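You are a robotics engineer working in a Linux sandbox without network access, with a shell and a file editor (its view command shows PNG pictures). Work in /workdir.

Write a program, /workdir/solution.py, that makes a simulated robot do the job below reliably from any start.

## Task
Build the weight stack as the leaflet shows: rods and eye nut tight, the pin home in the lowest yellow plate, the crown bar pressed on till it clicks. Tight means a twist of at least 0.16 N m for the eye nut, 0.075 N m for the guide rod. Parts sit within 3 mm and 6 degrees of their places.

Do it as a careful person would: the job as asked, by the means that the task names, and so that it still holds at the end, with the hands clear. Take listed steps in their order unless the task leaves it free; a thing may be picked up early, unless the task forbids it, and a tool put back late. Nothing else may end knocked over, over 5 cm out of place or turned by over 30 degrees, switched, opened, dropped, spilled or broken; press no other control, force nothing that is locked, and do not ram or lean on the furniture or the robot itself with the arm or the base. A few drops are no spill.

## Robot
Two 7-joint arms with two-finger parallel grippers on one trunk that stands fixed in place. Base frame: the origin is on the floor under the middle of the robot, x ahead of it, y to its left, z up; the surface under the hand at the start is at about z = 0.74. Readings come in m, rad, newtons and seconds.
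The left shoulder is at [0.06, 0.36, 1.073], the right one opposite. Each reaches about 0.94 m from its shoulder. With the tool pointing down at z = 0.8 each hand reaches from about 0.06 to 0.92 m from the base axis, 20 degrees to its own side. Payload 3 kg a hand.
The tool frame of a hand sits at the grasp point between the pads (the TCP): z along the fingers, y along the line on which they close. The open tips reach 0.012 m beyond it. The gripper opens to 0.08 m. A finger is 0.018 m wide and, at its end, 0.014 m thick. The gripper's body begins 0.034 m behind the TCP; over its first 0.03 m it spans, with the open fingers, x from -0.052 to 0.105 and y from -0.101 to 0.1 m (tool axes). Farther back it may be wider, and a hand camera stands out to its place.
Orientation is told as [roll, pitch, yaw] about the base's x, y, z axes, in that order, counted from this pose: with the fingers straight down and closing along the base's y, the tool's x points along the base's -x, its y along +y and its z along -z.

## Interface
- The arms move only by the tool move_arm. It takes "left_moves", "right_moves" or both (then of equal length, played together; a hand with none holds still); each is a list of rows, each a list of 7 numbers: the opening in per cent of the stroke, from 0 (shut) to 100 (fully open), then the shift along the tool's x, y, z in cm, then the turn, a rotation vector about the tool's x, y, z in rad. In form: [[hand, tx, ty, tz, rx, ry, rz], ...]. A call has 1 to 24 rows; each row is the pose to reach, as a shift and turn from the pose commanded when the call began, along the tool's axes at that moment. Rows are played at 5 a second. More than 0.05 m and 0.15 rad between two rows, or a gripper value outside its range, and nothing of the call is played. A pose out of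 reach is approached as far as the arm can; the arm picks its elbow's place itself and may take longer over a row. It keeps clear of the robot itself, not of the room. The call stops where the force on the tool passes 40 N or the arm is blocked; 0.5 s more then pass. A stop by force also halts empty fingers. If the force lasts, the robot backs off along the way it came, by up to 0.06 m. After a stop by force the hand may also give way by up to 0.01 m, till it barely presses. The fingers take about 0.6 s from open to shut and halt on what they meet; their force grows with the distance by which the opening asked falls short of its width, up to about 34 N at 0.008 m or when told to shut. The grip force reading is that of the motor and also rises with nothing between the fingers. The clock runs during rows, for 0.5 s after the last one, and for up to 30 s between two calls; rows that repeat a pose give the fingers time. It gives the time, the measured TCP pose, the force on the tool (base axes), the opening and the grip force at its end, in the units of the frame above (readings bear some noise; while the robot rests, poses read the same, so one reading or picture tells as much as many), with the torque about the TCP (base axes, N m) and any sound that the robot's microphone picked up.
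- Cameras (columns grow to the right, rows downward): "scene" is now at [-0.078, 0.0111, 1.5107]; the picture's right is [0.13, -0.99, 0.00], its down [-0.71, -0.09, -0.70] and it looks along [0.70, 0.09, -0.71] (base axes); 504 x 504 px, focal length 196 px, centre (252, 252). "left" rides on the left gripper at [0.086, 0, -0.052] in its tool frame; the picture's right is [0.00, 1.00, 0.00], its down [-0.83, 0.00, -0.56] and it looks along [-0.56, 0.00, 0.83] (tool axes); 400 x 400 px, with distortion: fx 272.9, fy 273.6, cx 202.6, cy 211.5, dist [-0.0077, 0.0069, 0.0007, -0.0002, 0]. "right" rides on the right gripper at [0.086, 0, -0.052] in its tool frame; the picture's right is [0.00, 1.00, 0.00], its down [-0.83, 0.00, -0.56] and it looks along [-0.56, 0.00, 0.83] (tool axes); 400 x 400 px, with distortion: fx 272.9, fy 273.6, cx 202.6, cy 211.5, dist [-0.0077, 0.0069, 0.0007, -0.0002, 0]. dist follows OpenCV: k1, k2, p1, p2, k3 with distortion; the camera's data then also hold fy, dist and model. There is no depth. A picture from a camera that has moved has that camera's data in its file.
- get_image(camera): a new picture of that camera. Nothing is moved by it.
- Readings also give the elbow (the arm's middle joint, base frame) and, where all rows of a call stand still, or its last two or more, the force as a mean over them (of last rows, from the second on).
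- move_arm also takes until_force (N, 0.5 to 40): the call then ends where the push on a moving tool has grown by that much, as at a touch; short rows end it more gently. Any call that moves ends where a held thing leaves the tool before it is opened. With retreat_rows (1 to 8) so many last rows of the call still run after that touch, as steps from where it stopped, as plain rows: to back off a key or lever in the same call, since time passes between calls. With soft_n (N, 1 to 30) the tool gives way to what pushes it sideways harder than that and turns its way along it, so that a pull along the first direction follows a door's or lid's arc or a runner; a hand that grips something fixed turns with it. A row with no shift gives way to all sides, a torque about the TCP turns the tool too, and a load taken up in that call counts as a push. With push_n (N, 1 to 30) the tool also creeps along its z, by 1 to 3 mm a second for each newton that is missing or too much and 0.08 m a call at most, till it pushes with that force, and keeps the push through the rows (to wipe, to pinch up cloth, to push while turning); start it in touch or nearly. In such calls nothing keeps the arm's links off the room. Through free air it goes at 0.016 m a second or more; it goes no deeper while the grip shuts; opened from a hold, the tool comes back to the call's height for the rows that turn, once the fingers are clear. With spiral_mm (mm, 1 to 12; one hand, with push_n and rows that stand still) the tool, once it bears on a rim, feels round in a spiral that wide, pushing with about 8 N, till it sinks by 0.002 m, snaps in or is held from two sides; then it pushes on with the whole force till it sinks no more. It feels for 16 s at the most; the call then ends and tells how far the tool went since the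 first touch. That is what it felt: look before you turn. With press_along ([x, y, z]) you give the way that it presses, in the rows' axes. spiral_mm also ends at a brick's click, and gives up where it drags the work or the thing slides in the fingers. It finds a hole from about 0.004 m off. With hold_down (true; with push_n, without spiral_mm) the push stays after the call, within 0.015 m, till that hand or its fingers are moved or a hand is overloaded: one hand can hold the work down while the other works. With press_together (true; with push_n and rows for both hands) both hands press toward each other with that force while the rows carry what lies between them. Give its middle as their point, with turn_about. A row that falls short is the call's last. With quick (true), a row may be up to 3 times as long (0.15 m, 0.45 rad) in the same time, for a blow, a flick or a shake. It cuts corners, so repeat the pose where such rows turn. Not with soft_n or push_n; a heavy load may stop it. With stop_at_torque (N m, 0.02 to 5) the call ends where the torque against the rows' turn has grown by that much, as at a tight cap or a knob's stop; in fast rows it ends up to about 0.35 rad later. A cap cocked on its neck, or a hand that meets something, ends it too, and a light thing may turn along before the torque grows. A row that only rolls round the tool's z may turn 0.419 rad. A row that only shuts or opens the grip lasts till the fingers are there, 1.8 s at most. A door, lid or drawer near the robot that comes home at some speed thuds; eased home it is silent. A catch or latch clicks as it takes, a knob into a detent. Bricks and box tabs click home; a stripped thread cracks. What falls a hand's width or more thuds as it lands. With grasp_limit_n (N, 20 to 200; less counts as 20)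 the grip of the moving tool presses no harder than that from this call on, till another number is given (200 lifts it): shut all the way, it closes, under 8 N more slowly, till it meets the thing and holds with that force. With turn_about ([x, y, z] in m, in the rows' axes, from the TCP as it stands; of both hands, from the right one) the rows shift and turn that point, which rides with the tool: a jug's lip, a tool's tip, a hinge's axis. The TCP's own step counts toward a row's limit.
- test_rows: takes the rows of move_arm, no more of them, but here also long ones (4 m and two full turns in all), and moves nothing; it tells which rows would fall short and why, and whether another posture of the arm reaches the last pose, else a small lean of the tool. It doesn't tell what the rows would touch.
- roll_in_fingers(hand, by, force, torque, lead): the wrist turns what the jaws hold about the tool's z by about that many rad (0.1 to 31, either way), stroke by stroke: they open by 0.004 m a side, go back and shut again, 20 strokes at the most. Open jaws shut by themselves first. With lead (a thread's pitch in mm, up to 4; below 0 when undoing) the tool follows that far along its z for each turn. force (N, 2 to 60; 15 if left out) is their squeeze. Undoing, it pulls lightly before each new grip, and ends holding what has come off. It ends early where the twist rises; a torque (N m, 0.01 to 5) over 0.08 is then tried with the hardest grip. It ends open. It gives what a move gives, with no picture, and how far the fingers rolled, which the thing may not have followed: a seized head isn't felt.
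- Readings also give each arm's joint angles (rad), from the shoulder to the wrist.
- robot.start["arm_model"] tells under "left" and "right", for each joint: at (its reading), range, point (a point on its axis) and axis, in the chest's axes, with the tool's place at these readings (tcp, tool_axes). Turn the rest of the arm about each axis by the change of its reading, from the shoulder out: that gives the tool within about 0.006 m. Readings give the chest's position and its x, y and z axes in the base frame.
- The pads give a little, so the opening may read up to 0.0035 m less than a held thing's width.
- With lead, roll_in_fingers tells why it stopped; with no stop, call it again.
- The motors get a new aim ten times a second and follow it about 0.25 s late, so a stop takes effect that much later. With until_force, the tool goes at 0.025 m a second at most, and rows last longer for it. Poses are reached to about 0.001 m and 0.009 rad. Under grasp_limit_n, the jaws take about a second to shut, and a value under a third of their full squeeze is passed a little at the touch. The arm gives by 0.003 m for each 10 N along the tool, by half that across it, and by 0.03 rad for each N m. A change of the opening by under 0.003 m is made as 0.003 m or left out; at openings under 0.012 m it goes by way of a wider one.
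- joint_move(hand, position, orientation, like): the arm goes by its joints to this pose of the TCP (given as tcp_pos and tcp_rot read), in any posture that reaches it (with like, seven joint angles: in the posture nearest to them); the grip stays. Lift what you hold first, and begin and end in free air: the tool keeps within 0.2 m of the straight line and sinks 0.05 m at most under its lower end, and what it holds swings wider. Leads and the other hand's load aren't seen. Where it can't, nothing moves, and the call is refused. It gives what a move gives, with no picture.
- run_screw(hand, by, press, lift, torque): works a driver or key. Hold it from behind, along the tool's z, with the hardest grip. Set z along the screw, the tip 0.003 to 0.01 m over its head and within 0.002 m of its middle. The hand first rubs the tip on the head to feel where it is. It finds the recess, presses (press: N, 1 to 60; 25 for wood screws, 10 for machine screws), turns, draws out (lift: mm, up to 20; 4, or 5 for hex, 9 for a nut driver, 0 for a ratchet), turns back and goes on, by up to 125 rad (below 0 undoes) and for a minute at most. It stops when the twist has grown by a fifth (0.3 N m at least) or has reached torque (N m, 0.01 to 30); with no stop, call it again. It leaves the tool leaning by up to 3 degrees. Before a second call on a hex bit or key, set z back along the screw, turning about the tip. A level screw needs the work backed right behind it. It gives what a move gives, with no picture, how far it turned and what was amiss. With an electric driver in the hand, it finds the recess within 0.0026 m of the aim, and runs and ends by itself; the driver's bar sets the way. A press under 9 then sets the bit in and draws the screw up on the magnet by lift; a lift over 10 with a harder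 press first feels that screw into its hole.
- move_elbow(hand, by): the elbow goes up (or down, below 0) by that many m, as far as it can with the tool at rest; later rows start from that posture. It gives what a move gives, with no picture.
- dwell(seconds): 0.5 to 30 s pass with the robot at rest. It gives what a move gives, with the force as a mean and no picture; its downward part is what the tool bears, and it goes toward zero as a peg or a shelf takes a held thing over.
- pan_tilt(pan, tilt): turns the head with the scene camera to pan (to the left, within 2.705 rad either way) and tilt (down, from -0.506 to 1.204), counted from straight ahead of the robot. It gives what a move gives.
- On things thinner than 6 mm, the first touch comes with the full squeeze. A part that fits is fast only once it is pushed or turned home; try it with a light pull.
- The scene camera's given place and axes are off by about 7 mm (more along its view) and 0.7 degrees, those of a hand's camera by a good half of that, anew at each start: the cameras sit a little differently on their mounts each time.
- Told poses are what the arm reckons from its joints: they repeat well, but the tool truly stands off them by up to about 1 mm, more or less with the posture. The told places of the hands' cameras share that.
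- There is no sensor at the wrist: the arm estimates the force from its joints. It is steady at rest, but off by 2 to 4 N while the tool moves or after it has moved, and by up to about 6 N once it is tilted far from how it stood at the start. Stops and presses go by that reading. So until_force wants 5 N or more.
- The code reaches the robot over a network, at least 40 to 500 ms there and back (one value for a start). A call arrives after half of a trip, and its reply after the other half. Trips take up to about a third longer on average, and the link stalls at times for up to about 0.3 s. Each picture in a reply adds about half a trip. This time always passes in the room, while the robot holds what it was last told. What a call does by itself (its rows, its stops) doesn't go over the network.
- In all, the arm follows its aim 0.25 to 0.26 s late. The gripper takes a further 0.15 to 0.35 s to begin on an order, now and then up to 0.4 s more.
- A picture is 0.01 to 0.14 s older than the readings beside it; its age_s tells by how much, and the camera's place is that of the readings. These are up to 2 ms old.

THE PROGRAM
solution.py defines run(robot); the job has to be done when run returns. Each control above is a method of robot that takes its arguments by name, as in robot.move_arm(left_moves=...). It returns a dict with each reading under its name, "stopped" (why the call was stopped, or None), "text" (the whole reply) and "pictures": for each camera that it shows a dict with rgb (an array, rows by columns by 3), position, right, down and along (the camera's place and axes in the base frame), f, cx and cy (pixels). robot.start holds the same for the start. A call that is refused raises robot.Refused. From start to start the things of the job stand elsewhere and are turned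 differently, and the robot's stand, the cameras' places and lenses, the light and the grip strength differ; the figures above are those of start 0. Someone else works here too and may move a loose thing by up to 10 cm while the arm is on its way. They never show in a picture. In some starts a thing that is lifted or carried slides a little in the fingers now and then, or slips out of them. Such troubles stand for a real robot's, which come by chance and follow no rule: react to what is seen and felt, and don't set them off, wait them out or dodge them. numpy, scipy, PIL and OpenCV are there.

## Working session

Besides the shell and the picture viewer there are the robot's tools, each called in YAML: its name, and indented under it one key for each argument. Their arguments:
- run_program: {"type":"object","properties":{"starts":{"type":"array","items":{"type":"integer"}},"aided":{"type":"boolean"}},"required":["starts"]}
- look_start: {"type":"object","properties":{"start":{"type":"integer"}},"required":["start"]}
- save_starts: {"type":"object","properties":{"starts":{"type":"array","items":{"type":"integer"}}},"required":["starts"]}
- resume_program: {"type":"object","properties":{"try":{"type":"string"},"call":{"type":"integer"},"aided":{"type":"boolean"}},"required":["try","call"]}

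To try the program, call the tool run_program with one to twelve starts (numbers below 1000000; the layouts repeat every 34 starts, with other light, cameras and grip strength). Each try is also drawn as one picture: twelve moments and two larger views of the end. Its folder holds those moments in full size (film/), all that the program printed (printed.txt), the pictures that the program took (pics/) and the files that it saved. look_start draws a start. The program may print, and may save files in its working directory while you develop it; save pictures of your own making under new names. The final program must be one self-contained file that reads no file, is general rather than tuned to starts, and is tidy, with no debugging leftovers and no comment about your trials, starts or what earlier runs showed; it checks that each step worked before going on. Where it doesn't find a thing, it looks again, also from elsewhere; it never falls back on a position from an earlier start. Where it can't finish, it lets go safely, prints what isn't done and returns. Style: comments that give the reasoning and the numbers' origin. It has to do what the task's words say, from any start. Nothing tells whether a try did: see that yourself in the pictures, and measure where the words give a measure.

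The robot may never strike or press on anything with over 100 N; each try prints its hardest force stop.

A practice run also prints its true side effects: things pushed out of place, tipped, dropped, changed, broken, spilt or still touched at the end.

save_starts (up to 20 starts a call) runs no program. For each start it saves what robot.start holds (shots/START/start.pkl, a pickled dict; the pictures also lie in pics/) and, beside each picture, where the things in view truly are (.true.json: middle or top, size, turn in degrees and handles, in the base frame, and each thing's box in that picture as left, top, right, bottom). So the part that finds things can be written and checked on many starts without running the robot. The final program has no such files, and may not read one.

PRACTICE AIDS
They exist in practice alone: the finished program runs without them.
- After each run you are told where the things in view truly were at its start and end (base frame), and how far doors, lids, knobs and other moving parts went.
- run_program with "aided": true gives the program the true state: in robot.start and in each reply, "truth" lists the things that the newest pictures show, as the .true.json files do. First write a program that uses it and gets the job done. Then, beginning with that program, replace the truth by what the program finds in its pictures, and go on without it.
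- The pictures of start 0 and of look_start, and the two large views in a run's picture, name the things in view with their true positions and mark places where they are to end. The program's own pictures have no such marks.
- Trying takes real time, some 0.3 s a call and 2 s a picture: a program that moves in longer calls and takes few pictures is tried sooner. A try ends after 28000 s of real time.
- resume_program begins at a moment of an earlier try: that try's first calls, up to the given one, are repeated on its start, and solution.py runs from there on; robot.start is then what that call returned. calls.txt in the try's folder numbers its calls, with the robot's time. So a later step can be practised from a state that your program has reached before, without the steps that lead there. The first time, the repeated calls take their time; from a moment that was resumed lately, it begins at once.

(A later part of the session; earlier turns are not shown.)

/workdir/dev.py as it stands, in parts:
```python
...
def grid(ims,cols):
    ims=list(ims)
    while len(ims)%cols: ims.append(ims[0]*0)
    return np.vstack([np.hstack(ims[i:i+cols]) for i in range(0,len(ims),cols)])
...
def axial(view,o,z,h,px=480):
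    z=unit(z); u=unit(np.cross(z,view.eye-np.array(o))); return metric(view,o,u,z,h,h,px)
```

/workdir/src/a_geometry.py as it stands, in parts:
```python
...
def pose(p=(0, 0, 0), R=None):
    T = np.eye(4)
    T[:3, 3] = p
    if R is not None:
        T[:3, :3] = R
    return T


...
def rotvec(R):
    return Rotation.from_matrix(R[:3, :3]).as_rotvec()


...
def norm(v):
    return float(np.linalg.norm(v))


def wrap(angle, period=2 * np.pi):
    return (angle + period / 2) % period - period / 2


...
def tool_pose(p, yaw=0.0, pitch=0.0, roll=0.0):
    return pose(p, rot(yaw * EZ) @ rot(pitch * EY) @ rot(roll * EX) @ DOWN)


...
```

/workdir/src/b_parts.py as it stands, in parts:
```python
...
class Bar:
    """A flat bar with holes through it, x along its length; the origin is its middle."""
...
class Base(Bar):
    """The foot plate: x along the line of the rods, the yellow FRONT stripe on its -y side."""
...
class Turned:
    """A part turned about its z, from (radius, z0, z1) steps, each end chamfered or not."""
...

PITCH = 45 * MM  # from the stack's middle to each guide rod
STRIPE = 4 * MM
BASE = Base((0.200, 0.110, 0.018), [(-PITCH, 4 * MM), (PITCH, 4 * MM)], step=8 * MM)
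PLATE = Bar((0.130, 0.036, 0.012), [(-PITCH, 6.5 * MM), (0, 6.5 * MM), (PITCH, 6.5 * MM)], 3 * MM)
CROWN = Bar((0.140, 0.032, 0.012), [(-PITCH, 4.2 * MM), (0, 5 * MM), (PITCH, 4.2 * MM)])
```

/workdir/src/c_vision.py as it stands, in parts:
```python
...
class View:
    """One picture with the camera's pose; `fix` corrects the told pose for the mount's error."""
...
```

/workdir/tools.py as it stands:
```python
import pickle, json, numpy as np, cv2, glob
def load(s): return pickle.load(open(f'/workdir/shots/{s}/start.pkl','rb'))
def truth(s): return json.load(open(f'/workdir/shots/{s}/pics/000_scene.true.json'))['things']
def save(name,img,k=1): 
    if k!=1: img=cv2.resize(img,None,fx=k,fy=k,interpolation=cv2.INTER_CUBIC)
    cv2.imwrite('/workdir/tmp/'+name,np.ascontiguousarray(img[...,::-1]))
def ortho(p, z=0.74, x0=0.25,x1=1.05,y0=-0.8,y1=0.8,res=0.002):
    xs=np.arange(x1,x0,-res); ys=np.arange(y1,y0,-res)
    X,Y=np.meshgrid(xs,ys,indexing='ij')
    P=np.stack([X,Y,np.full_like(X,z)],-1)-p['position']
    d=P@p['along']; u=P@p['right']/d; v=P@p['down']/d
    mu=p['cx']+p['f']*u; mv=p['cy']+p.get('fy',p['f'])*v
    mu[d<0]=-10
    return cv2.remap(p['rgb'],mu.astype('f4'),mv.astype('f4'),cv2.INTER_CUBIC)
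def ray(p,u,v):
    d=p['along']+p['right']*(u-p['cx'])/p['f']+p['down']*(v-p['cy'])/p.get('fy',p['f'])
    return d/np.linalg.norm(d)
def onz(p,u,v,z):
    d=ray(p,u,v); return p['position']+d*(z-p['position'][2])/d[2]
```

View /workdir/tmp/a.png

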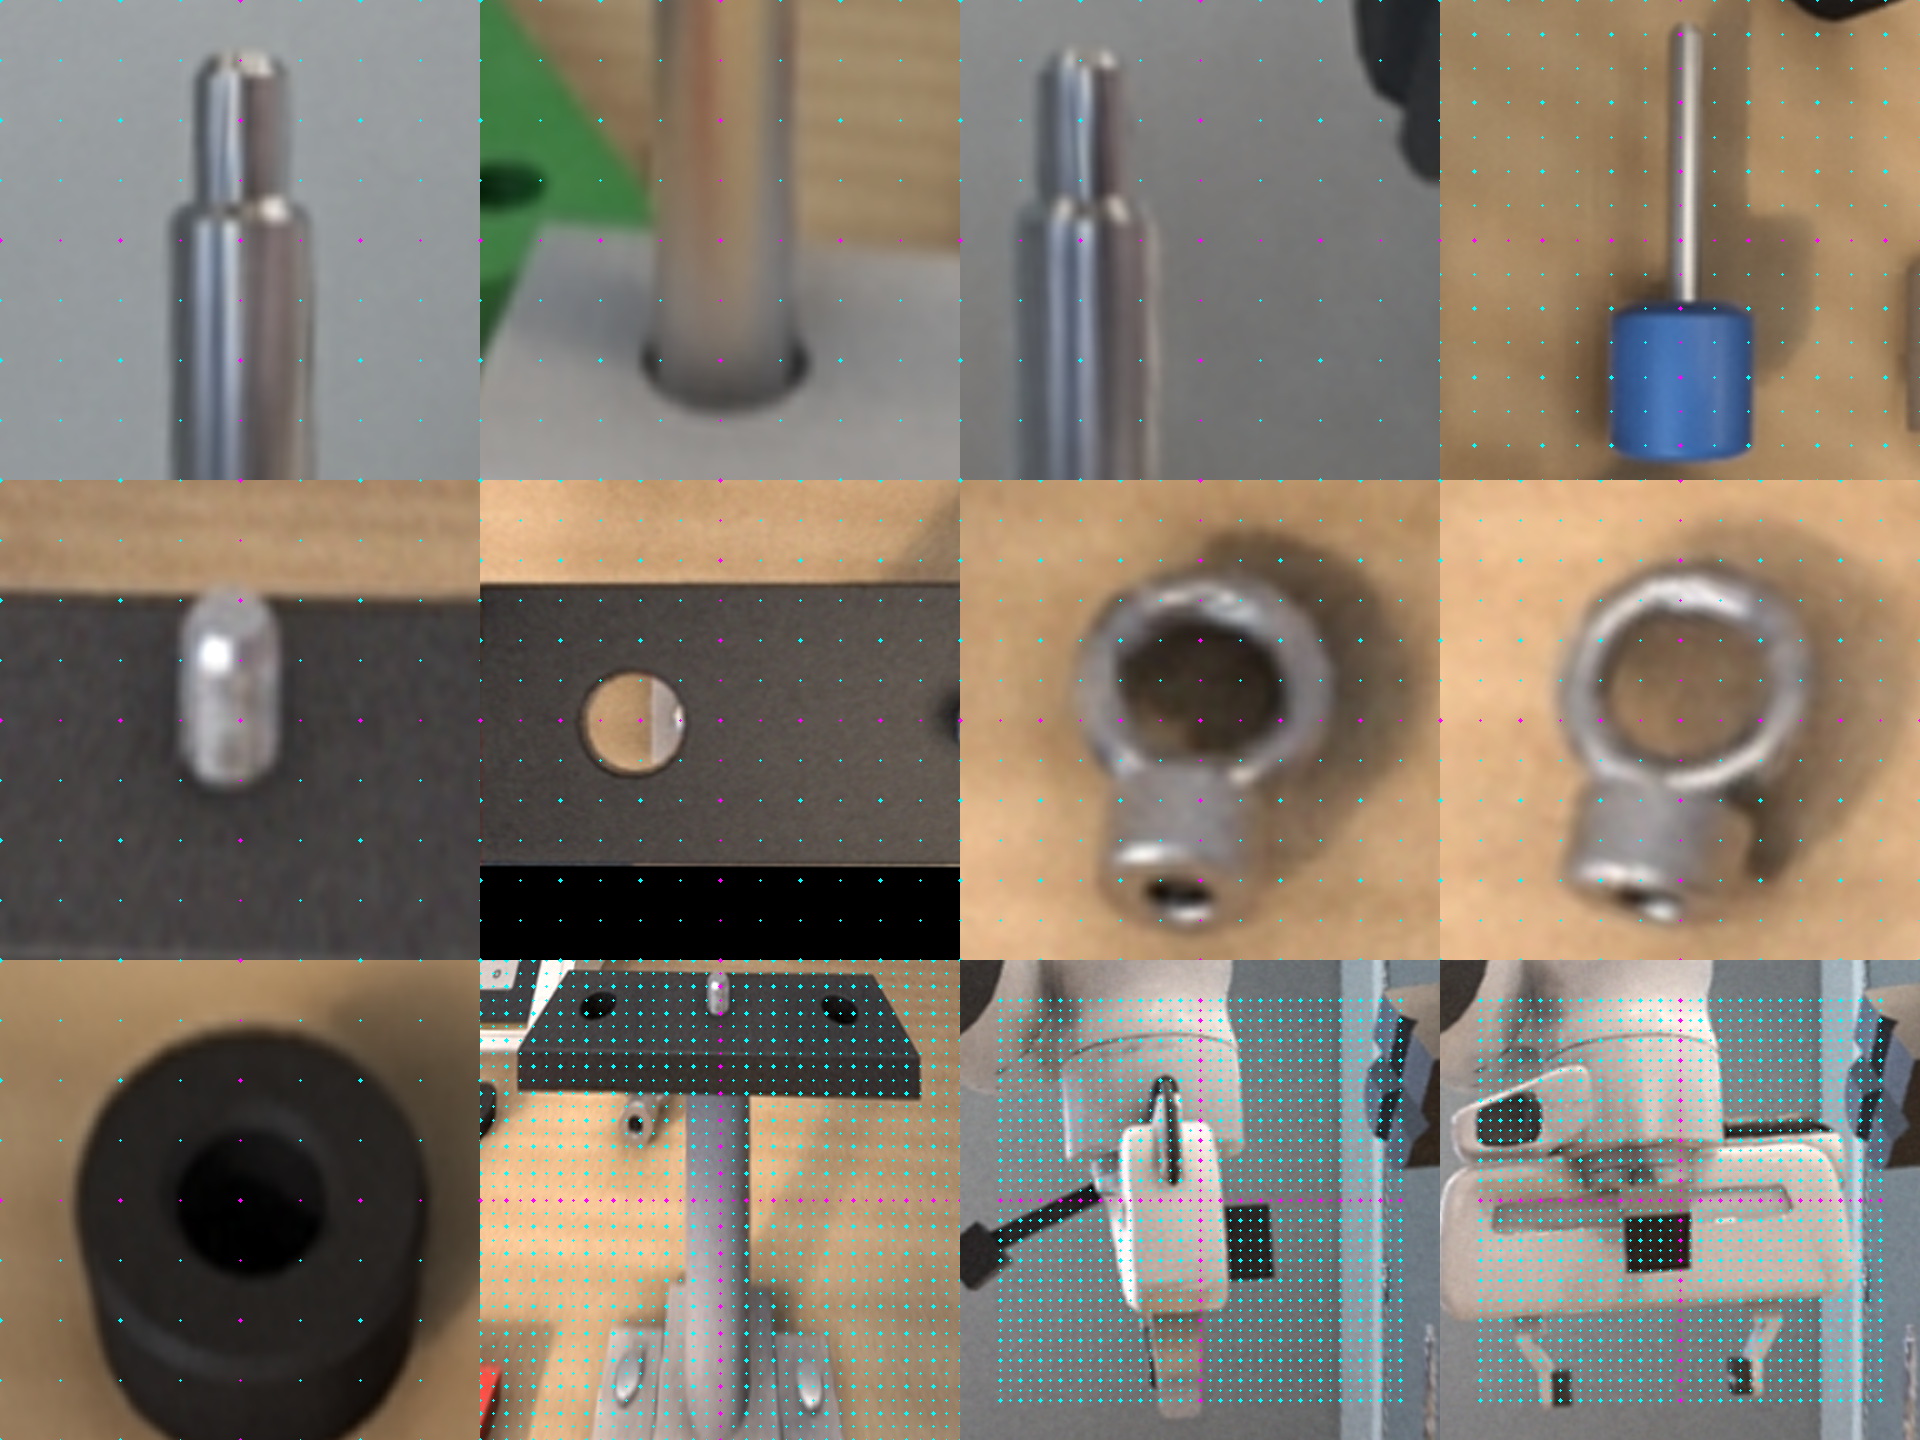

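```bash
cd /workdir
python3 - <<'E'
import pickle
log=pickle.load(open('runs/006_start0/log.pkl','rb'))
for k in (0,10,17,18,23,26,27,38,42,43):
    st=log[k]['st']; print(k,st['left_tcp_pos'],st['left_tcp_rot'],st['right_tcp_pos'],st['right_tcp_rot'],log[k]['pic']['position'])
E
```

```text
0 [0.5278, 0.1094, 0.9546] [0.002, 0.002, 0.0] [0.4494, -0.3502, 1.0995] [0.0, 0.0, 0.002] [0.4419 0.1089 1.0071]
10 [0.5417, 0.1096, 0.8528] [0.0, -0.405, 0.0] [0.4493, -0.35, 1.0996] [0.0, 0.0, 0.002] [0.4428 0.1089 0.8668]
17 [0.6401, 0.356, 0.8444] [0.035, -0.356, -0.56] [0.4494, -0.3501, 1.0995] [0.0, 0.0, 0.002] [0.5558 0.4069 0.8634]
18 [0.6652, 0.4842, 0.9948] [-0.002, -0.667, 0.0] [0.4496, -0.3501, 1.0994] [0.0, 0.0, 0.002] [0.5655 0.4839 0.9824]
23 [0.7265, 0.4845, 1.0488] [-0.059, -0.026, 1.201] [0.4495, -0.35, 1.0995] [0.0, 0.0, 0.002] [0.6921 0.4032 1.0988]
26 [0.5318, 0.3498, 1.0361] [0.002, -0.067, 0.002] [0.4495, -0.35, 1.0994] [0.0, 0.0, 0.002] [0.4426 0.3489 1.0826]
27 [0.3792, 0.3996, 1.0765] [0.0, -0.068, 0.0] [0.5278, 0.1098, 0.955] [0.0, 0.002, 0.002] [0.4411 0.1101 1.0069]
38 [0.3792, 0.3994, 1.0766] [0.0, -0.068, 0.0] [0.7098, -0.2454, 0.9671] [-0.001, -0.298, 0.0] [ 0.6115 -0.2451  0.9913]
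42 [0.3792, 0.3994, 1.0766] [0.0, -0.068, 0.0] [0.824, -0.2204, 0.9683] [-0.103, 0.16, 1.183] [ 0.7895 -0.2895  1.0331]
43 [0.485, 0.1995, 0.983] [0.0, -0.068, 0.0] [0.4528, -0.0806, 1.048] [-0.156, -0.792, 1.681] [ 0.4549 -0.1775  1.0224]
```

```bash
cd /workdir; python3 - <<'E'
import pickle
log=pickle.load(open('runs/006_start0/log.pkl','rb'))
for k in (16,17,23,41,42,43):
    st=log[k]['st']; a=log[k]['arm']
    print(k,[l for l in st['text'].split('\n') if not l.startswith(('left_','right_','chest','head'))],st[a+'_joint angles'],st[a+'_force'],st[a+'_tcp_pos'],st[a+'_tcp_rot'])
E
```

```text
16 ['t: 41.8', "left joints allow a turn about the tool's z of: [3.665, -3.142]"] [-0.12, 0.578, 0.173, 1.958, -0.185, 0.553, -0.374] [-0.4, 0.2, 0.5] [0.6884, 0.328, 0.8271] [0.037, -0.056, -0.551]
17 ['t: 43.5', "left joints allow a turn about the tool's z of: [3.84, -3.491]"] [-0.466, 0.449, 0.438, 2.316, 0.007, 0.106, -0.656] [0.6, 1.1, 1.5] [0.6401, 0.356, 0.8444] [0.035, -0.356, -0.56]
23 ['t: 61.6', "left joints allow a turn about the tool's z of: [5.061, -1.222]"] [-0.033, 0.384, -0.18, 1.625, 0.087, 1.075, 0.962] [-0.5, -0.5, -0.8] [0.7265, 0.4845, 1.0488] [-0.059, -0.026, 1.201]
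41 ['t: 113.0', 'right hand out of reach, approached as far as the arm can: row 2 (row 2: the arm is stretched; short by 0.022 m and 0.052 rad)', "right joints allow a turn about the tool's z of: [1.92, -3.84]"] [0.232, 1.169, -0.11, 0.461, 0.113, 1.602, 0.182] [-2.1, 0.9, -0.1] [0.8243, -0.2005, 0.9682] [-0.003, 0.087, 0.002]
42 ['t: 116.1', "right joints allow a turn about the tool's z of: [3.142, -2.793]"] [0.241, 0.894, -0.03, 0.974, -0.175, 1.285, -0.92] [0.4, 0.6, -0.7] [0.824, -0.2204, 0.9683] [-0.103, 0.16, 1.183]
43 ['t: 125.6', "right joints allow a turn about the tool's z of: [4.014, -3.142]"] [1.175, -0.37, -0.648, 2.604, 0.934, 0.52, -1.866] [3.4, -0.6, -2.0] [0.4528, -0.0806, 1.048] [-0.156, -0.792, 1.681]
```

```bash
cd /workdir; python3 - <<'E'
s=open('src/b_parts.py').read()
s=s[:s.index('PITCH = 45')]+'''PITCH = 45 * MM  # from the stack's middle to each guide rod
STRIPE = 5 * MM
BASE = Base((0.200, 0.110, 0.018), [(-PITCH, 4.2 * MM), (PITCH, 4.2 * MM)], step=8 * MM)
PLATE = Bar((0.130, 0.036, 0.012), [(-PITCH, 6.4 * MM), (0, 6.4 * MM), (PITCH, 6.4 * MM)], 3 * MM)
CROWN = Bar((0.140, 0.032, 0.012), [(-PITCH, 4.45 * MM), (0, 4.9 * MM), (PITCH, 4.45 * MM)])
# The rod's origin is its top: spigot, shaft, threaded stud.
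ROD = Turned([(4 * MM, -0.012, 0), (6 * MM, -0.231, -0.012), (4 * MM, -0.243, -0.231)],
             [(3.3 * MM, 0, 1, 16), (5.4 * MM, -0.0122, 1, 20)], step=2.5 * MM)
BUFFER = Turned([(0.015, -0.007, 0.007)], [(0.0145, 0.0062, 1, 40), (0.0145, -0.0062, -1, 40)],
                [(6.4 * MM, 0.0066, 1, 20, 0.7), (6.4 * MM, -0.0066, -1, 20, 0.7)])
'''
open('src/b_parts.py','w').write(s)
E
cat > src/e_arm.py <<'E'
# ----------------------------------------------------------------------------------------------
# The arms
# ----------------------------------------------------------------------------------------------
STROKE = 0.08


def between(A, B, t):
    return pose(A[:3, 3] + t * (B[:3, 3] - A[:3, 3]), A[:3, :3] @ rot(t * rotvec(inv(A) @ B)))


def ramp(A, B, step, angle=0.14):
    """Poses from A (left out) to B, no more than step and angle apart."""
    n = max(1, int(np.ceil(max(norm(B[:3, 3] - A[:3, 3]) / step, norm(rotvec(inv(A) @ B)) / angle))))
    return [between(A, B, k / n) for k in range(1, n + 1)]


class Arm:
    def __init__(self, robot, side):
        self.robot, self.side = robot, side
        self.sign = 1 if side == "left" else -1
        self.grip = STROKE  # the opening asked for
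        self.fix = np.eye(4)
        self.read(robot.start)
        self.mount = inv(self.T) @ View(robot.start["pictures"][side]).told

    def read(self, reply):
        key = self.side + "_"
        roll, pitch, yaw = reply[key + "tcp_rot"]
        self.T = tool_pose(reply[key + "tcp_pos"], yaw, pitch, roll)
        self.q = np.array(reply[key + "joint angles"])
        self.opening = reply[key + "gripper_width"]
        self.force = np.array(reply.get(key + "mean force", reply[key + "force"]))
        self.torque = np.array(reply[key + "wrist_torque"])
        self.reply = reply
        return reply

    def rows(self, poses, start):
        percent = float(np.clip(self.grip / STROKE * 100, 0, 100))
        steps = [inv(start) @ P for P in poses]
        return [[percent, *map(float, D[:3, 3] * 100), *map(float, rotvec(D))] for D in steps]

    def play(self, poses, **options):
        """Play poses as rows from where the hand is now; a stop ends the rest."""
        start = self.T
        while poses:
            n = 1
            while n < min(24, len(poses)) and norm(rotvec(inv(start) @ poses[n])) < 3.0:
                n += 1
            self.read(self.robot.move_arm(**{self.side + "_moves": self.rows(poses[:n], start)}, **options))
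            if self.reply["stopped"] or "out of reach" in self.reply["text"]:
                break
            start, poses = poses[n - 1], poses[n:]
        return self.reply

    def go(self, *targets, step=0.045, hold=1, **options):
        poses, last = [], self.T
        for target in targets:
            poses += ramp(last, target, step)
            last = target
        return self.play(poses + [last] * hold, **options)

    def by(self, d, step=0.02, hold=0, **options):
        return self.go(pose(d) @ self.T, step=step, hold=hold, **options)

    def settle(self, target, within=0.3 * MM):
        for _ in range(3):
            if norm(target[:3, 3] - self.T[:3, 3]) < within and norm(rotvec(inv(self.T) @ target)) < 0.003:
                return
            self.go(target, step=0.02, hold=2)

    def jaws(self, opening, **options):
        self.grip = opening
        return self.play([self.T] * 2, **options)

    def look(self):
        picture = self.robot.get_image(camera=self.side)["pictures"][self.side]
        view = View(picture, self.fix, self.mount, self.opening)
        return view
E
cat > mkexp.sh <<'E'
#!/bin/bash
# builds solution.py from src + debug helpers + the experiment file $1
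cd /workdir; cat src/*.py dbg.py $1 > solution.py; python3 -m py_compile solution.py
E
chmod +x mkexp.sh
cat > dbg.py <<'E'

import pickle
np.set_printoptions(precision=4,suppress=True,linewidth=170)
VIEWS=[]
_look=Arm.look
def _dlook(s):
    v=_look(s); VIEWS.append(v); pickle.dump({k:x for k,x in v.__dict__.items() if k in('rgb','told','cam','tool','opening','f','c','dist','size')}|{'side':s.side,'T':s.T},open(f'v{len(VIEWS)-1:03d}.pkl','wb')); return v
Arm.look=_dlook
def say(A,tag=''):
    r=A.reply
    ex=[l for l in r['text'].split('\n') if not l.startswith(('left_','right_','chest','head','t:')) and 'joints allow' not in l]
    print(f"[{r['t']}] {tag} {A.side[0]} p={A.T[:3,3]} rot={r[A.side+'_tcp_rot']} F={A.force} M={A.torque} w={A.opening} gf={r[A.side+'_grasp_force']}",*ex)
def tru(r,*names):
    t=r.get('truth'); t=t['things'] if isinstance(t,dict) else t
    for x in t or []:
        if any(n in x['name'] for n in names): print('   truth',x['name'],x['centre'],x['yaw'],x['tilt'],x['foot_top_z'])
E
cat >> dev.py <<'E'
def rview(run,k):
    if isinstance(run,int): run=glob.glob(f'/workdir/runs/{run:03d}_*')[0]
    d=pickle.load(open(f'{run}/v{k:03d}.pkl','rb')); v=View.__new__(View); v.__dict__.update(d); v.img=cv2.GaussianBlur(v.rgb.astype(np.float32),(0,0),0.6); return v
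E
cat > show.py <<'E'
exec(open('/workdir/dev.py').read())
run=int(sys.argv[1]); cols=int(sys.argv[2]); k=float(sys.argv[3]); ims=[]
for a in sys.argv[4:]:
    for i in (range(int(a.split('-')[0]),int(a.split('-')[1])+1) if '-' in a else [int(a)]):
        try: v=rview(run,i)
        except FileNotFoundError: continue
        im=cv2.resize(np.ascontiguousarray(v.rgb[::-1,::-1]),None,fx=k,fy=k,interpolation=cv2.INTER_CUBIC if k>=1 else cv2.INTER_AREA); cv2.putText(im,f'{i}{v.side[0]}',(3,16),0,.6,(255,0,0),2); ims.append(im)
save('a.png',grid(ims,cols))
E
cat > exp1.py <<'E'
def run(robot):
    L,R=Arm(robot,'left'),Arm(robot,'right')
    fx=pickle.load(open('/workdir/fix0.pkl','rb')); L.fix=fx['left']; R.fix=fx['right']
    R.go(tool_pose((0.4,-0.35,1.05)))
    for y0,y1 in((0.445,0.065),(0.505,0.155)):
        L.jaws(0.04)
        L.go(tool_pose((L.T[0,3],L.T[1,3],1.08)),tool_pose((0.745,y0,1.04),-np.pi/2)); say(L,'above')
        G=tool_pose((0.745,y0,0.971),-np.pi/2)
        L.go(G); L.settle(G); say(L,'at')
        L.jaws(0); say(L,'shut'); L.look()
        L.by((0,0,0.09),hold=4); say(L,'lift')
        H=tool_pose((0.61,y1,0.758+0.219+0.012))
        L.go(pose((0,0,0.06))@H); L.go(H,hold=3); L.settle(H); say(L,'over')
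        L.look()
        R.go(tool_pose((0.55,y1-0.16,0.85),np.pi/2,-0.4),hold=3); R.look(); R.go(tool_pose((0.4,-0.35,1.05)))
        L.by((0,0,-0.03),step=0.002,until_force=5); say(L,'touch'); L.look()
        L.play([L.T]*5,push_n=8,spiral_mm=4); say(L,'spiral'); L.look()
        for k in range(4):
            r=L.read(robot.roll_in_fingers(hand='left',by=31,force=25,torque=0.12,lead=1.25)); say(L,'roll')
            L.look(); 
            if 'tight' in r['text'] or 'twist' in r['text']: break
        L.jaws(0.04); L.by((0,0,0.08)); 
        tru(robot.get_image(camera='left'),'rod','base')
    L.go(tool_pose((0.45,0.11,1.0),0,-0.3),hold=3); tru(robot.get_image(camera='left'),'rod','base'); L.look()
E
./mkexp.sh exp1.py
```

```text
(no output)
```

run_program:
  starts: [0]
  aided: true

```text
start 0: the program ran to its end; ended at 414 s after 67 calls; force stops 0; side effects: none; picture: runs/007_start0/film.png
truly, at the start (base frame, m): red stack plate middle [0.884, 0.419, 0.746], turned 112.0 degrees; red stack plate middle [0.566, -0.106, 0.746], turned -3.0 degrees; red stack plate middle [0.573, 0.593, 0.746], turned 106.0 degrees; red stack plate middle [0.725, -0.1, 0.746], turned -91.0 degrees; yellow stack plate middle [0.602, -0.044, 0.746], turned 2.0 degrees; yellow stack plate middle [0.497, 0.41, 0.746], turned -160.0 degrees; yellow stack plate middle [0.574, -0.264, 0.746], turned -159.0 degrees; green stack plate middle [0.892, 0.577, 0.746], turned 33.0 degrees; green stack plate middle [0.587, -0.176, 0.746], turned -3.0 degrees; green stack plate middle [0.696, 0.326, 0.746], turned 58.0 degrees; head plate middle [0.745, -0.245, 0.82], turned -90.0 degrees; selector pin middle [0.72, 0.197, 0.751], turned -70.0 degrees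; rubber buffer middle [0.82, 0.283, 0.747], turned 45.0 degrees; rubber buffer middle [0.786, 0.181, 0.747], turned -82.0 degrees; rubber buffer middle [0.794, 0.346, 0.747], turned -66.0 degrees; rubber buffer middle [0.825, -0.088, 0.747], turned -178.0 degrees
truly, at the end (base frame, m): red stack plate middle [0.884, 0.419, 0.746], turned 112.0 degrees; red stack plate middle [0.566, -0.106, 0.746], turned -3.0 degrees; red stack plate middle [0.573, 0.593, 0.746], turned 106.0 degrees; red stack plate middle [0.725, -0.1, 0.746], turned -91.0 degrees; yellow stack plate middle [0.602, -0.044, 0.746], turned 2.0 degrees; yellow stack plate middle [0.497, 0.41, 0.746], turned -160.0 degrees; yellow stack plate middle [0.574, -0.264, 0.746], turned -159.0 degrees; green stack plate middle [0.892, 0.577, 0.746], turned 33.0 degrees; green stack plate middle [0.587, -0.176, 0.746], turned -3.0 degrees; green stack plate middle [0.696, 0.326, 0.746], turned 58.0 degrees; head plate middle [0.745, -0.245, 0.82], turned -90.0 degrees; selector pin middle [0.72, 0.197, 0.751], turned -70.0 degrees; rubber buffer middle [0.82, 0.283, 0.747], turned 45.0 degrees; rubber buffer middle [0.786, 0.181, 0.747], turned -82.0 degrees; rubber buffer middle [0.794, 0.346, 0.747], turned -66.0 degrees; rubber buffer middle [0.825, -0.088, 0.747], turned -178.0 degrees
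es on the row's line, as far along as the tool got
[51.0] spiral l p=[0.6112 0.0655 0.9773] rot=[-0.012, -0.002, 0.002] F=[-0.82  0.72  6.52] M=[ 0.06 -0.08  0.01] w=0.0122 gf=33.9 the left tool went since the first touch: [0.0002, 0.0008, -0.0004]
[115.4] roll l p=[0.6103 0.0651 0.9708] rot=[0.005, -0.014, 1.906] F=[0.34 0.21 1.13] M=[ 0.1  -0.03 -0.01] w=0.0198 gf=0.1 fingers rolled: 20.071 strokes: 7
[175.8] roll l p=[0.6099 0.0653 0.9674] rot=[0.0, -0.018, 1.897] F=[-1.39 -1.37  0.07] M=[ 0.22 -0.26 -0.12] w=0.0198 gf=0.1 fingers rolled: 15.708 strokes: 6
[200.5] roll l p=[0.6102 0.0649 0.9672] rot=[-0.002, -0.005, -3.086] F=[-0.71  1.64 -0.37] M=[ 0.03  0.11 -0.05] w=0.0198 gf=0.0 fingers rolled: 2.356 strokes: 3 stopped: the twist at the wrist rose to the torque asked for
   truth guide rod [0.745, 0.505, 0.873] -90.0 0 [0.752, 0.995]
[213.1] above l p=[0.7459 0.5056 1.0415] rot=[0.001, 0.004, -1.571] F=[-1.2 -0.9  1.4] M=[ 0.   -0.18 -0.07] w=0.04 gf=0.0
[217.8] at l p=[0.7448 0.5051 0.9711] rot=[-0.002, 0.002, -1.564] F=[-1.03 -1.02  0.73] M=[0.1  0.01 0.08] w=0.04 gf=0.0
[219.4] shut l p=[0.7448 0.5051 0.9711] rot=[-0.002, 0.002, -1.564] F=[-1.14 -0.97  0.72] M=[0.12 0.   0.1 ] w=0.0122 gf=34.6
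[222.0] lift l p=[0.7441 0.5046 1.0607] rot=[-0.002, 0.002, -1.564] F=[-1.78 -0.84 -2.41] M=[ 0.06 -0.2  -0.12] w=0.0122 gf=34.1
[230.3] over l p=[0.6099 0.1552 0.9891] rot=[-0.002, 0.004, 0.0] F=[-1.03  1.56 -0.03] M=[-0.22 -0.26 -0.3 ] w=0.0122 gf=34.2
[239.9] touch l p=[0.6099 0.1554 0.9739] rot=[0.002, -0.002, 0.0] F=[-0.9 -0.3 -1.9] M=[-0.23 -0.14 -0.05] w=0.0122 gf=33.9 stopped in row 10 (left hand): the force on the tool changed by as much as was asked; the commanded pose now lies on the row's line, as far along as the tool got
[257.3] spiral l p=[0.6091 0.1557 0.974 ] rot=[0.005, -0.009, -0.002] F=[-0.97  0.51  5.89] M=[ 0.05  0.04 -0.26] w=0.0122 gf=34.1 the left tool went since the first touch: [-0.0012, 0.0005, 0.0001]
[321.7] roll l p=[0.6096 0.1551 0.9718] rot=[-0.01, 0.003, 2.141] F=[ 0.63  1.06 -0.69] M=[-0.04  0.21 -0.15] w=0.0198 gf=0.1 fingers rolled: 19.897 strokes: 7
[382.4] roll l p=[0.6094 0.1557 0.9691] rot=[0.004, 0.008, 2.487] F=[-1.52  0.    1.89] M=[ 0.03 -0.22 -0.19] w=0.0198 gf=0.1 fingers rolled: 15.359 strokes: 6
[406.9] roll l p=[0.6092 0.1556 0.969 ] rot=[0.0, -0.009, -2.028] F=[-1.   -0.08 -0.7 ] M=[0.06 0.01 0.07] w=0.0208 gf=0.0 fingers rolled: 1.955 strokes: 3 stopped: the twist at the wrist rose to the torque asked for
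```

```bash
cd /workdir; head -8 runs/007_start0/printed.txt | cut -c1-250; python3 show.py 7 4 1.2 0 1 2 3 7 9 10 16
```

```text
[6.9] above l p=[0.7452 0.4444 1.0406] rot=[0.003, 0.002, -1.574] F=[-0.5 -0.7 -0.6] M=[ 0.   -0.05 -0.06] w=0.04 gf=0.1
[11.7] at l p=[0.7451 0.4452 0.9715] rot=[-0.003, -0.007, -1.565] F=[-1.16 -0.17  0.82] M=[-0.06 -0.19 -0.28] w=0.04 gf=0.0
[13.2] shut l p=[0.7451 0.4452 0.9716] rot=[-0.003, -0.007, -1.565] F=[-1.06 -0.19  0.87] M=[-0.07 -0.21 -0.27] w=0.0122 gf=34.5
[15.8] lift l p=[0.745  0.4454 1.0615] rot=[-0.003, -0.007, -1.565] F=[-0.52  1.03 -1.3 ] M=[-0.1  -0.02 -0.02] w=0.0122 gf=34.2
[24.1] over l p=[0.6098 0.0649 0.9883] rot=[-0.007, 0.0, 0.002] F=[ 0.82  0.3  -2.26] M=[-0.09  0.04  0.01] w=0.0122 gf=34.7
[33.7] touch l p=[0.6104 0.0643 0.9778] rot=[-0.007, 0.0, 0.002] F=[-1.   1.6 -1.8] M=[-0.2  -0.14  0.02] w=0.0122 gf=33.7 stopped in row 9 (left hand): the force on the tool changed by as much as was asked; the commanded pose now lies on the row's l
[51.0] spiral l p=[0.6112 0.0655 0.9773] rot=[-0.012, -0.002, 0.002] F=[-0.82  0.72  6.52] M=[ 0.06 -0.08  0.01] w=0.0122 gf=33.9 the left tool went since the first touch: [0.0002, 0.0008, -0.0004]
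[115.4] roll l p=[0.6103 0.0651 0.9708] rot=[0.005, -0.014, 1.906] F=[0.34 0.21 1.13] M=[ 0.1  -0.03 -0.01] w=0.0198 gf=0.1 fingers rolled: 20.071 strokes: 7
```

View /workdir/tmp/a.png

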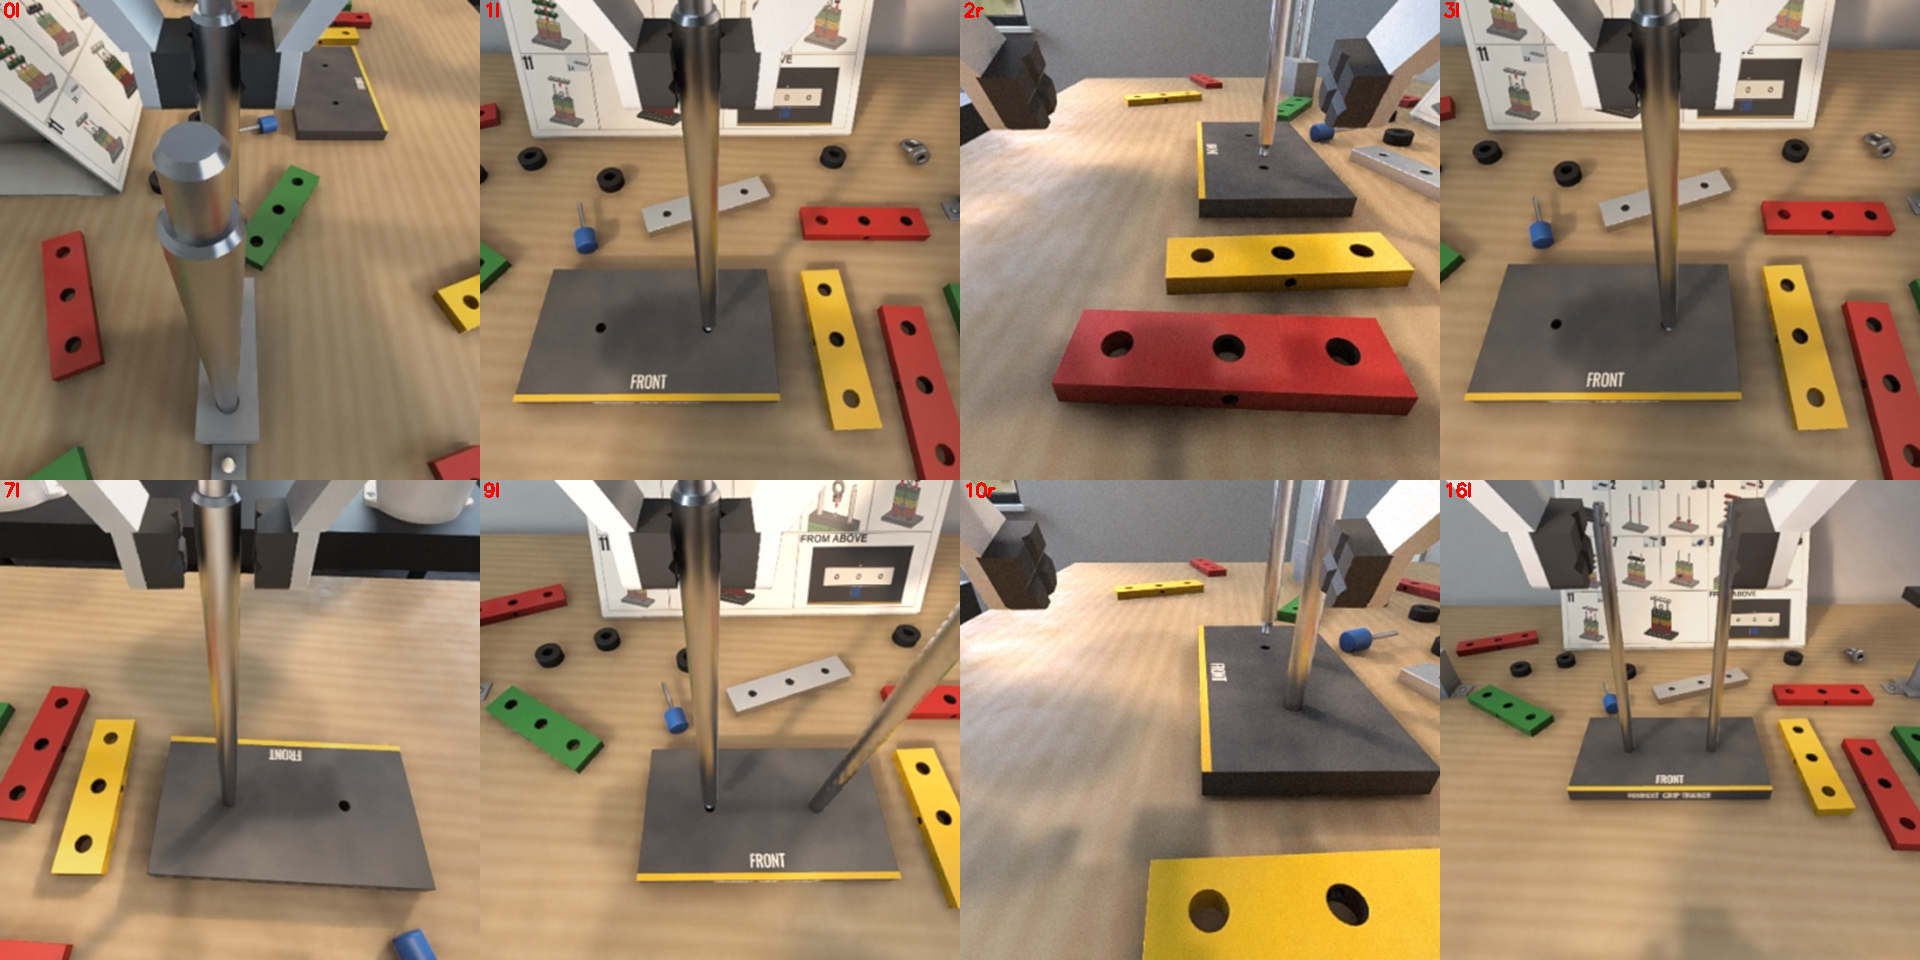

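```bash
cd /workdir
cat > geo4.py <<'E'
exec(open('dev.py').read())
v=[rview(7,k) for k in (2,10,16,1,9)]
save('a.png',grid([axial(v[0],(.61,.065,.775),EZ,.02),axial(v[1],(.61,.155,.775),EZ,.02),axial(v[3],(.61,.065,.965),EZ,.03),axial(v[4],(.61,.155,.965),EZ,.03),axial(rview(7,7),(.61,.065,.965),EZ,.03),axial(rview(7,15),(.61,.155,.965),EZ,.03)],3))
print(v[3].T[:3,3],v[4].T[:3,3],rview(7,7).T[:3,3],rview(7,15).T[:3,3])
E
python3 geo4.py
cat > exp2.py <<'E'
def run(robot):
    L,R=Arm(robot,'left') if 0 else None,None
E
python3 - <<'E'
s=open('/workdir/src/e_arm.py').read()
s=s.replace('''        self.read(robot.start)
        self.mount = inv(self.T) @ View(robot.start["pictures"][side]).told
''','''        self.read(robot.dwell(seconds=0.5))
        self.mount = MOUNT
''').replace('STROKE = 0.08\n','STROKE = 0.08\nMOUNT = pose((0.0864, 0, -0.0521), rot((-0.4676, -0.4676, 1.5196)))\n')
open('/workdir/src/e_arm.py','w').write(s)
E
cat > exp2.py <<'E'
def run(robot):
    L,R=Arm(robot,'left'),Arm(robot,'right')
    fx=pickle.load(open('/workdir/fix0.pkl','rb')); L.fix=fx['left']; R.fix=fx['right']
    for (x,y),y1 in(((.786,.181),0.155),((.794,.346),0.065)):
        L.grip=0.05
        L.go(tool_pose((L.T[0,3],L.T[1,3],1.08)),tool_pose((x,y,1.08)),tool_pose((x,y,0.85)))
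        G=tool_pose((x,y,0.7535)); L.go(G); L.settle(G); say(L,'at')
        L.jaws(0); say(L,'shut'); L.look()
        L.go(tool_pose((x,y,1.04)),tool_pose((.61,y1,1.04)),tool_pose((.61,y1,1.01)),hold=3); L.settle(tool_pose((.61,y1,1.01))); say(L,'over'); L.look()
        L.by((0,0,-0.045),step=0.004,until_force=6); say(L,'down'); L.look()
        L.jaws(0.05); say(L,'open'); L.look(); L.by((0,0,0.07)); say(L,'up')
        tru(robot.get_image(camera='left'),'buffer','rod')
    for (x,y,a) in((.573,.593,106),(.497,.41,20)):
        a=np.radians(a); L.grip=0.06
        L.go(tool_pose((L.T[0,3],L.T[1,3],1.08)),tool_pose((x,y,1.08),wrap(a,np.pi)))
        G=tool_pose((x,y,0.7535),wrap(a,np.pi)); L.go(G,hold=3); L.settle(G); say(L,'at')
        L.jaws(0); say(L,'shut'); L.look()
        L.by((0,0,0.05),hold=4); say(L,'lift')
        O=tool_pose((.61,.11,1.01),-np.pi/2)
        L.go(pose((0,0,.25))@L.T,pose((0,0,.03))@O,O,hold=3); L.settle(O); say(L,'over'); L.look()
        L.by((0,0,-0.045),step=0.004,until_force=6); say(L,'down'); L.look()
        L.jaws(0.06); say(L,'open'); L.look(); L.by((0,0,0.07)); say(L,'up')
        tru(robot.get_image(camera='left'),'buffer','rod','plate')
    L.go(tool_pose((0.5,0.11,1.06)),tool_pose((0.53,0.11,.9),0,-0.3),hold=3); tru(robot.get_image(camera='left'),'rod','base','buffer'); L.look()
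E
./mkexp.sh exp2.py; tail -2 runs/007_start0/calls.txt
```

```text
[0.6098 0.0649 0.9883] [0.6099 0.1552 0.9891] [0.6102 0.0649 0.9672] [0.6092 0.1556 0.969 ]
66 414.3 s get_image
67 414.4 s get_image
```

resume_program:
  try: "007_start0"
  call: 67
  aided: true

```text
start 0: the program ran to its end; ended at 525 s after 79 calls; force stops 0; side effects: none; picture: runs/008_start0/film.png
truly, at the start (base frame, m): red stack plate middle [0.884, 0.419, 0.746], turned 112.0 degrees; red stack plate middle [0.566, -0.106, 0.746], turned -3.0 degrees; red stack plate middle [0.573, 0.593, 0.746], turned 106.0 degrees; red stack plate middle [0.725, -0.1, 0.746], turned -91.0 degrees; yellow stack plate middle [0.602, -0.044, 0.746], turned 2.0 degrees; yellow stack plate middle [0.497, 0.41, 0.746], turned -160.0 degrees; yellow stack plate middle [0.574, -0.264, 0.746], turned -159.0 degrees; green stack plate middle [0.892, 0.577, 0.746], turned 33.0 degrees; green stack plate middle [0.587, -0.176, 0.746], turned -3.0 degrees; green stack plate middle [0.696, 0.326, 0.746], turned 58.0 degrees; head plate middle [0.745, -0.245, 0.82], turned -90.0 degrees; selector pin middle [0.72, 0.197, 0.751], turned -70.0 degrees; rubber buffer middle [0.82, 0.283, 0.747], turned 45.0 degrees; rubber buffer middle [0.786, 0.181, 0.747], turned -82.0 degrees; rubber buffer middle [0.794, 0.346, 0.747], turned -66.0 degrees; rubber buffer middle [0.825, -0.088, 0.747], turned -178.0 degrees
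truly, at the end (base frame, m): red stack plate middle [0.884, 0.419, 0.746], turned 112.0 degrees; red stack plate middle [0.566, -0.106, 0.746], turned -3.0 degrees; red stack plate middle [0.609, 0.111, 0.775], turned 90.0 degrees; red stack plate middle [0.725, -0.1, 0.746], turned -91.0 degrees; yellow stack plate middle [0.602, -0.044, 0.746], turned 2.0 degrees; yellow stack plate middle [0.502, 0.403, 0.746], turned -164.0 degrees; yellow stack plate middle [0.574, -0.264, 0.746], turned -159.0 degrees; green stack plate middle [0.587, -0.176, 0.746], turned -3.0 degrees; green stack plate middle [0.696, 0.326, 0.746], turned 58.0 degrees; head plate middle [0.745, -0.245, 0.82], turned -90.0 degrees; selector pin middle [0.72, 0.197, 0.751], turned -70.0 degrees; rubber buffer middle [0.82, 0.283, 0.747], turned 45.0 degrees; rubber buffer middle [0.786, 0.181, 0.747], turned -82.0 degrees; rubber buffer middle [0.609, 0.065, 0.765], turned -56.0 degrees; rubber buffer middle [0.825, -0.088, 0.747], turned -178.0 degrees; eye nut middle [0.84, -0.196, 0.748], turned 84.0 degrees
0.99]
[501.5] at l p=[0.497  0.4094 0.7529] rot=[-0.002, -0.005, 0.349] F=[-1.62 -0.86  0.43] M=[-0.04 -0.28 -0.2 ] w=0.0598 gf=0.1 hardest press of base, trunk or arm so far: 38 N stops so far: 4
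[503.1] shut l p=[0.497  0.4095 0.7529] rot=[-0.002, -0.005, 0.349] F=[-1.65 -0.97  0.48] M=[ 0.07 -0.41 -0.17] w=0.0358 gf=34.0 hardest press of base, trunk or arm so far: 38 N stops so far: 4
[505.2] lift l p=[0.4973 0.4095 0.8028] rot=[-0.002, -0.004, 0.349] F=[-1.12 -0.2  -3.59] M=[ 0.   -0.07 -0.1 ] w=0.0358 gf=33.5 hardest press of base, trunk or arm so far: 38 N stops so far: 4
[513.7] over l p=[0.6096 0.1104 1.0099] rot=[0.007, 0.0, -1.569] F=[-1.62  0.97  0.94] M=[-0.1  -0.19 -0.18] w=0.0 gf=23.4 hardest press of base, trunk or arm so far: 38 N stops so far: 4
[516.8] down l p=[0.6099 0.1104 0.9651] rot=[0.007, 0.0, -1.569] F=[-1.5  0.8  0.6] M=[-0.07 -0.23 -0.17] w=0.0 gf=23.7 hardest press of base, trunk or arm so far: 38 N stops so far: 4
[518.5] open l p=[0.6099 0.1104 0.9653] rot=[0.007, 0.0, -1.569] F=[-1.22  0.94  0.56] M=[-0.08 -0.17 -0.17] w=0.0602 gf=0.0 hardest press of base, trunk or arm so far: 38 N stops so far: 4
[520.0] up l p=[0.6095 0.1106 1.0347] rot=[0.005, 0.0, -1.569] F=[ 0.1 -0.3 -0.1] M=[ 0.16  0.13 -0.18] w=0.0602 gf=0.2 hardest press of base, trunk or arm so far: 38 N stops so far: 4
   truth red stack plate [0.566, -0.106, 0.746] -3.0 0 [0.74, 0.752]
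   truth red stack plate [0.609, 0.111, 0.775] 90.0 5 [0.763, 0.787]
   truth red stack plate [0.725, -0.1, 0.746] -91.0 0 [0.74, 0.752]
   truth yellow stack plate [0.602, -0.044, 0.746] 2.0 0 [0.74, 0.752]
   truth yellow stack plate [0.502, 0.403, 0.746] -164.0 0 [0.74, 0.752]
   truth yellow stack plate [0.574, -0.264, 0.746] -159.0 0 [0.74, 0.752]
   truth green stack plate [0.892, 0.577, 0.746] 33.0 0 [0.74, 0.752]
   truth green stack plate [0.587, -0.176, 0.746] -3.0 0 [0.74, 0.752]
   truth green stack plate [0.696, 0.326, 0.746] 58.0 0 [0.74, 0.752]
   truth head plate [0.745, -0.245, 0.82] -90.0 0 [0.745, 0.895]
   truth rubber buffer [0.786, 0.181, 0.747] -82.0 0 [0.74, 0.754]
   truth rubber buffer [0.825, -0.088, 0.747] -178.0 0 [0.74, 0.754]
   truth guide rod [0.609, 0.156, 0.869] 13.0 0 [0.747, 0.99]
   truth rubber buffer [0.82, 0.283, 0.747] 45.0 0 [0.74, 0.754]
   truth rubber buffer [0.786, 0.181, 0.747] -82.0 0 [0.74, 0.754]
   truth rubber buffer [0.609, 0.065, 0.765] -56.0 1 [0.758, 0.773]
   truth rubber buffer [0.825, -0.088, 0.747] -178.0 0 [0.74, 0.754]
```

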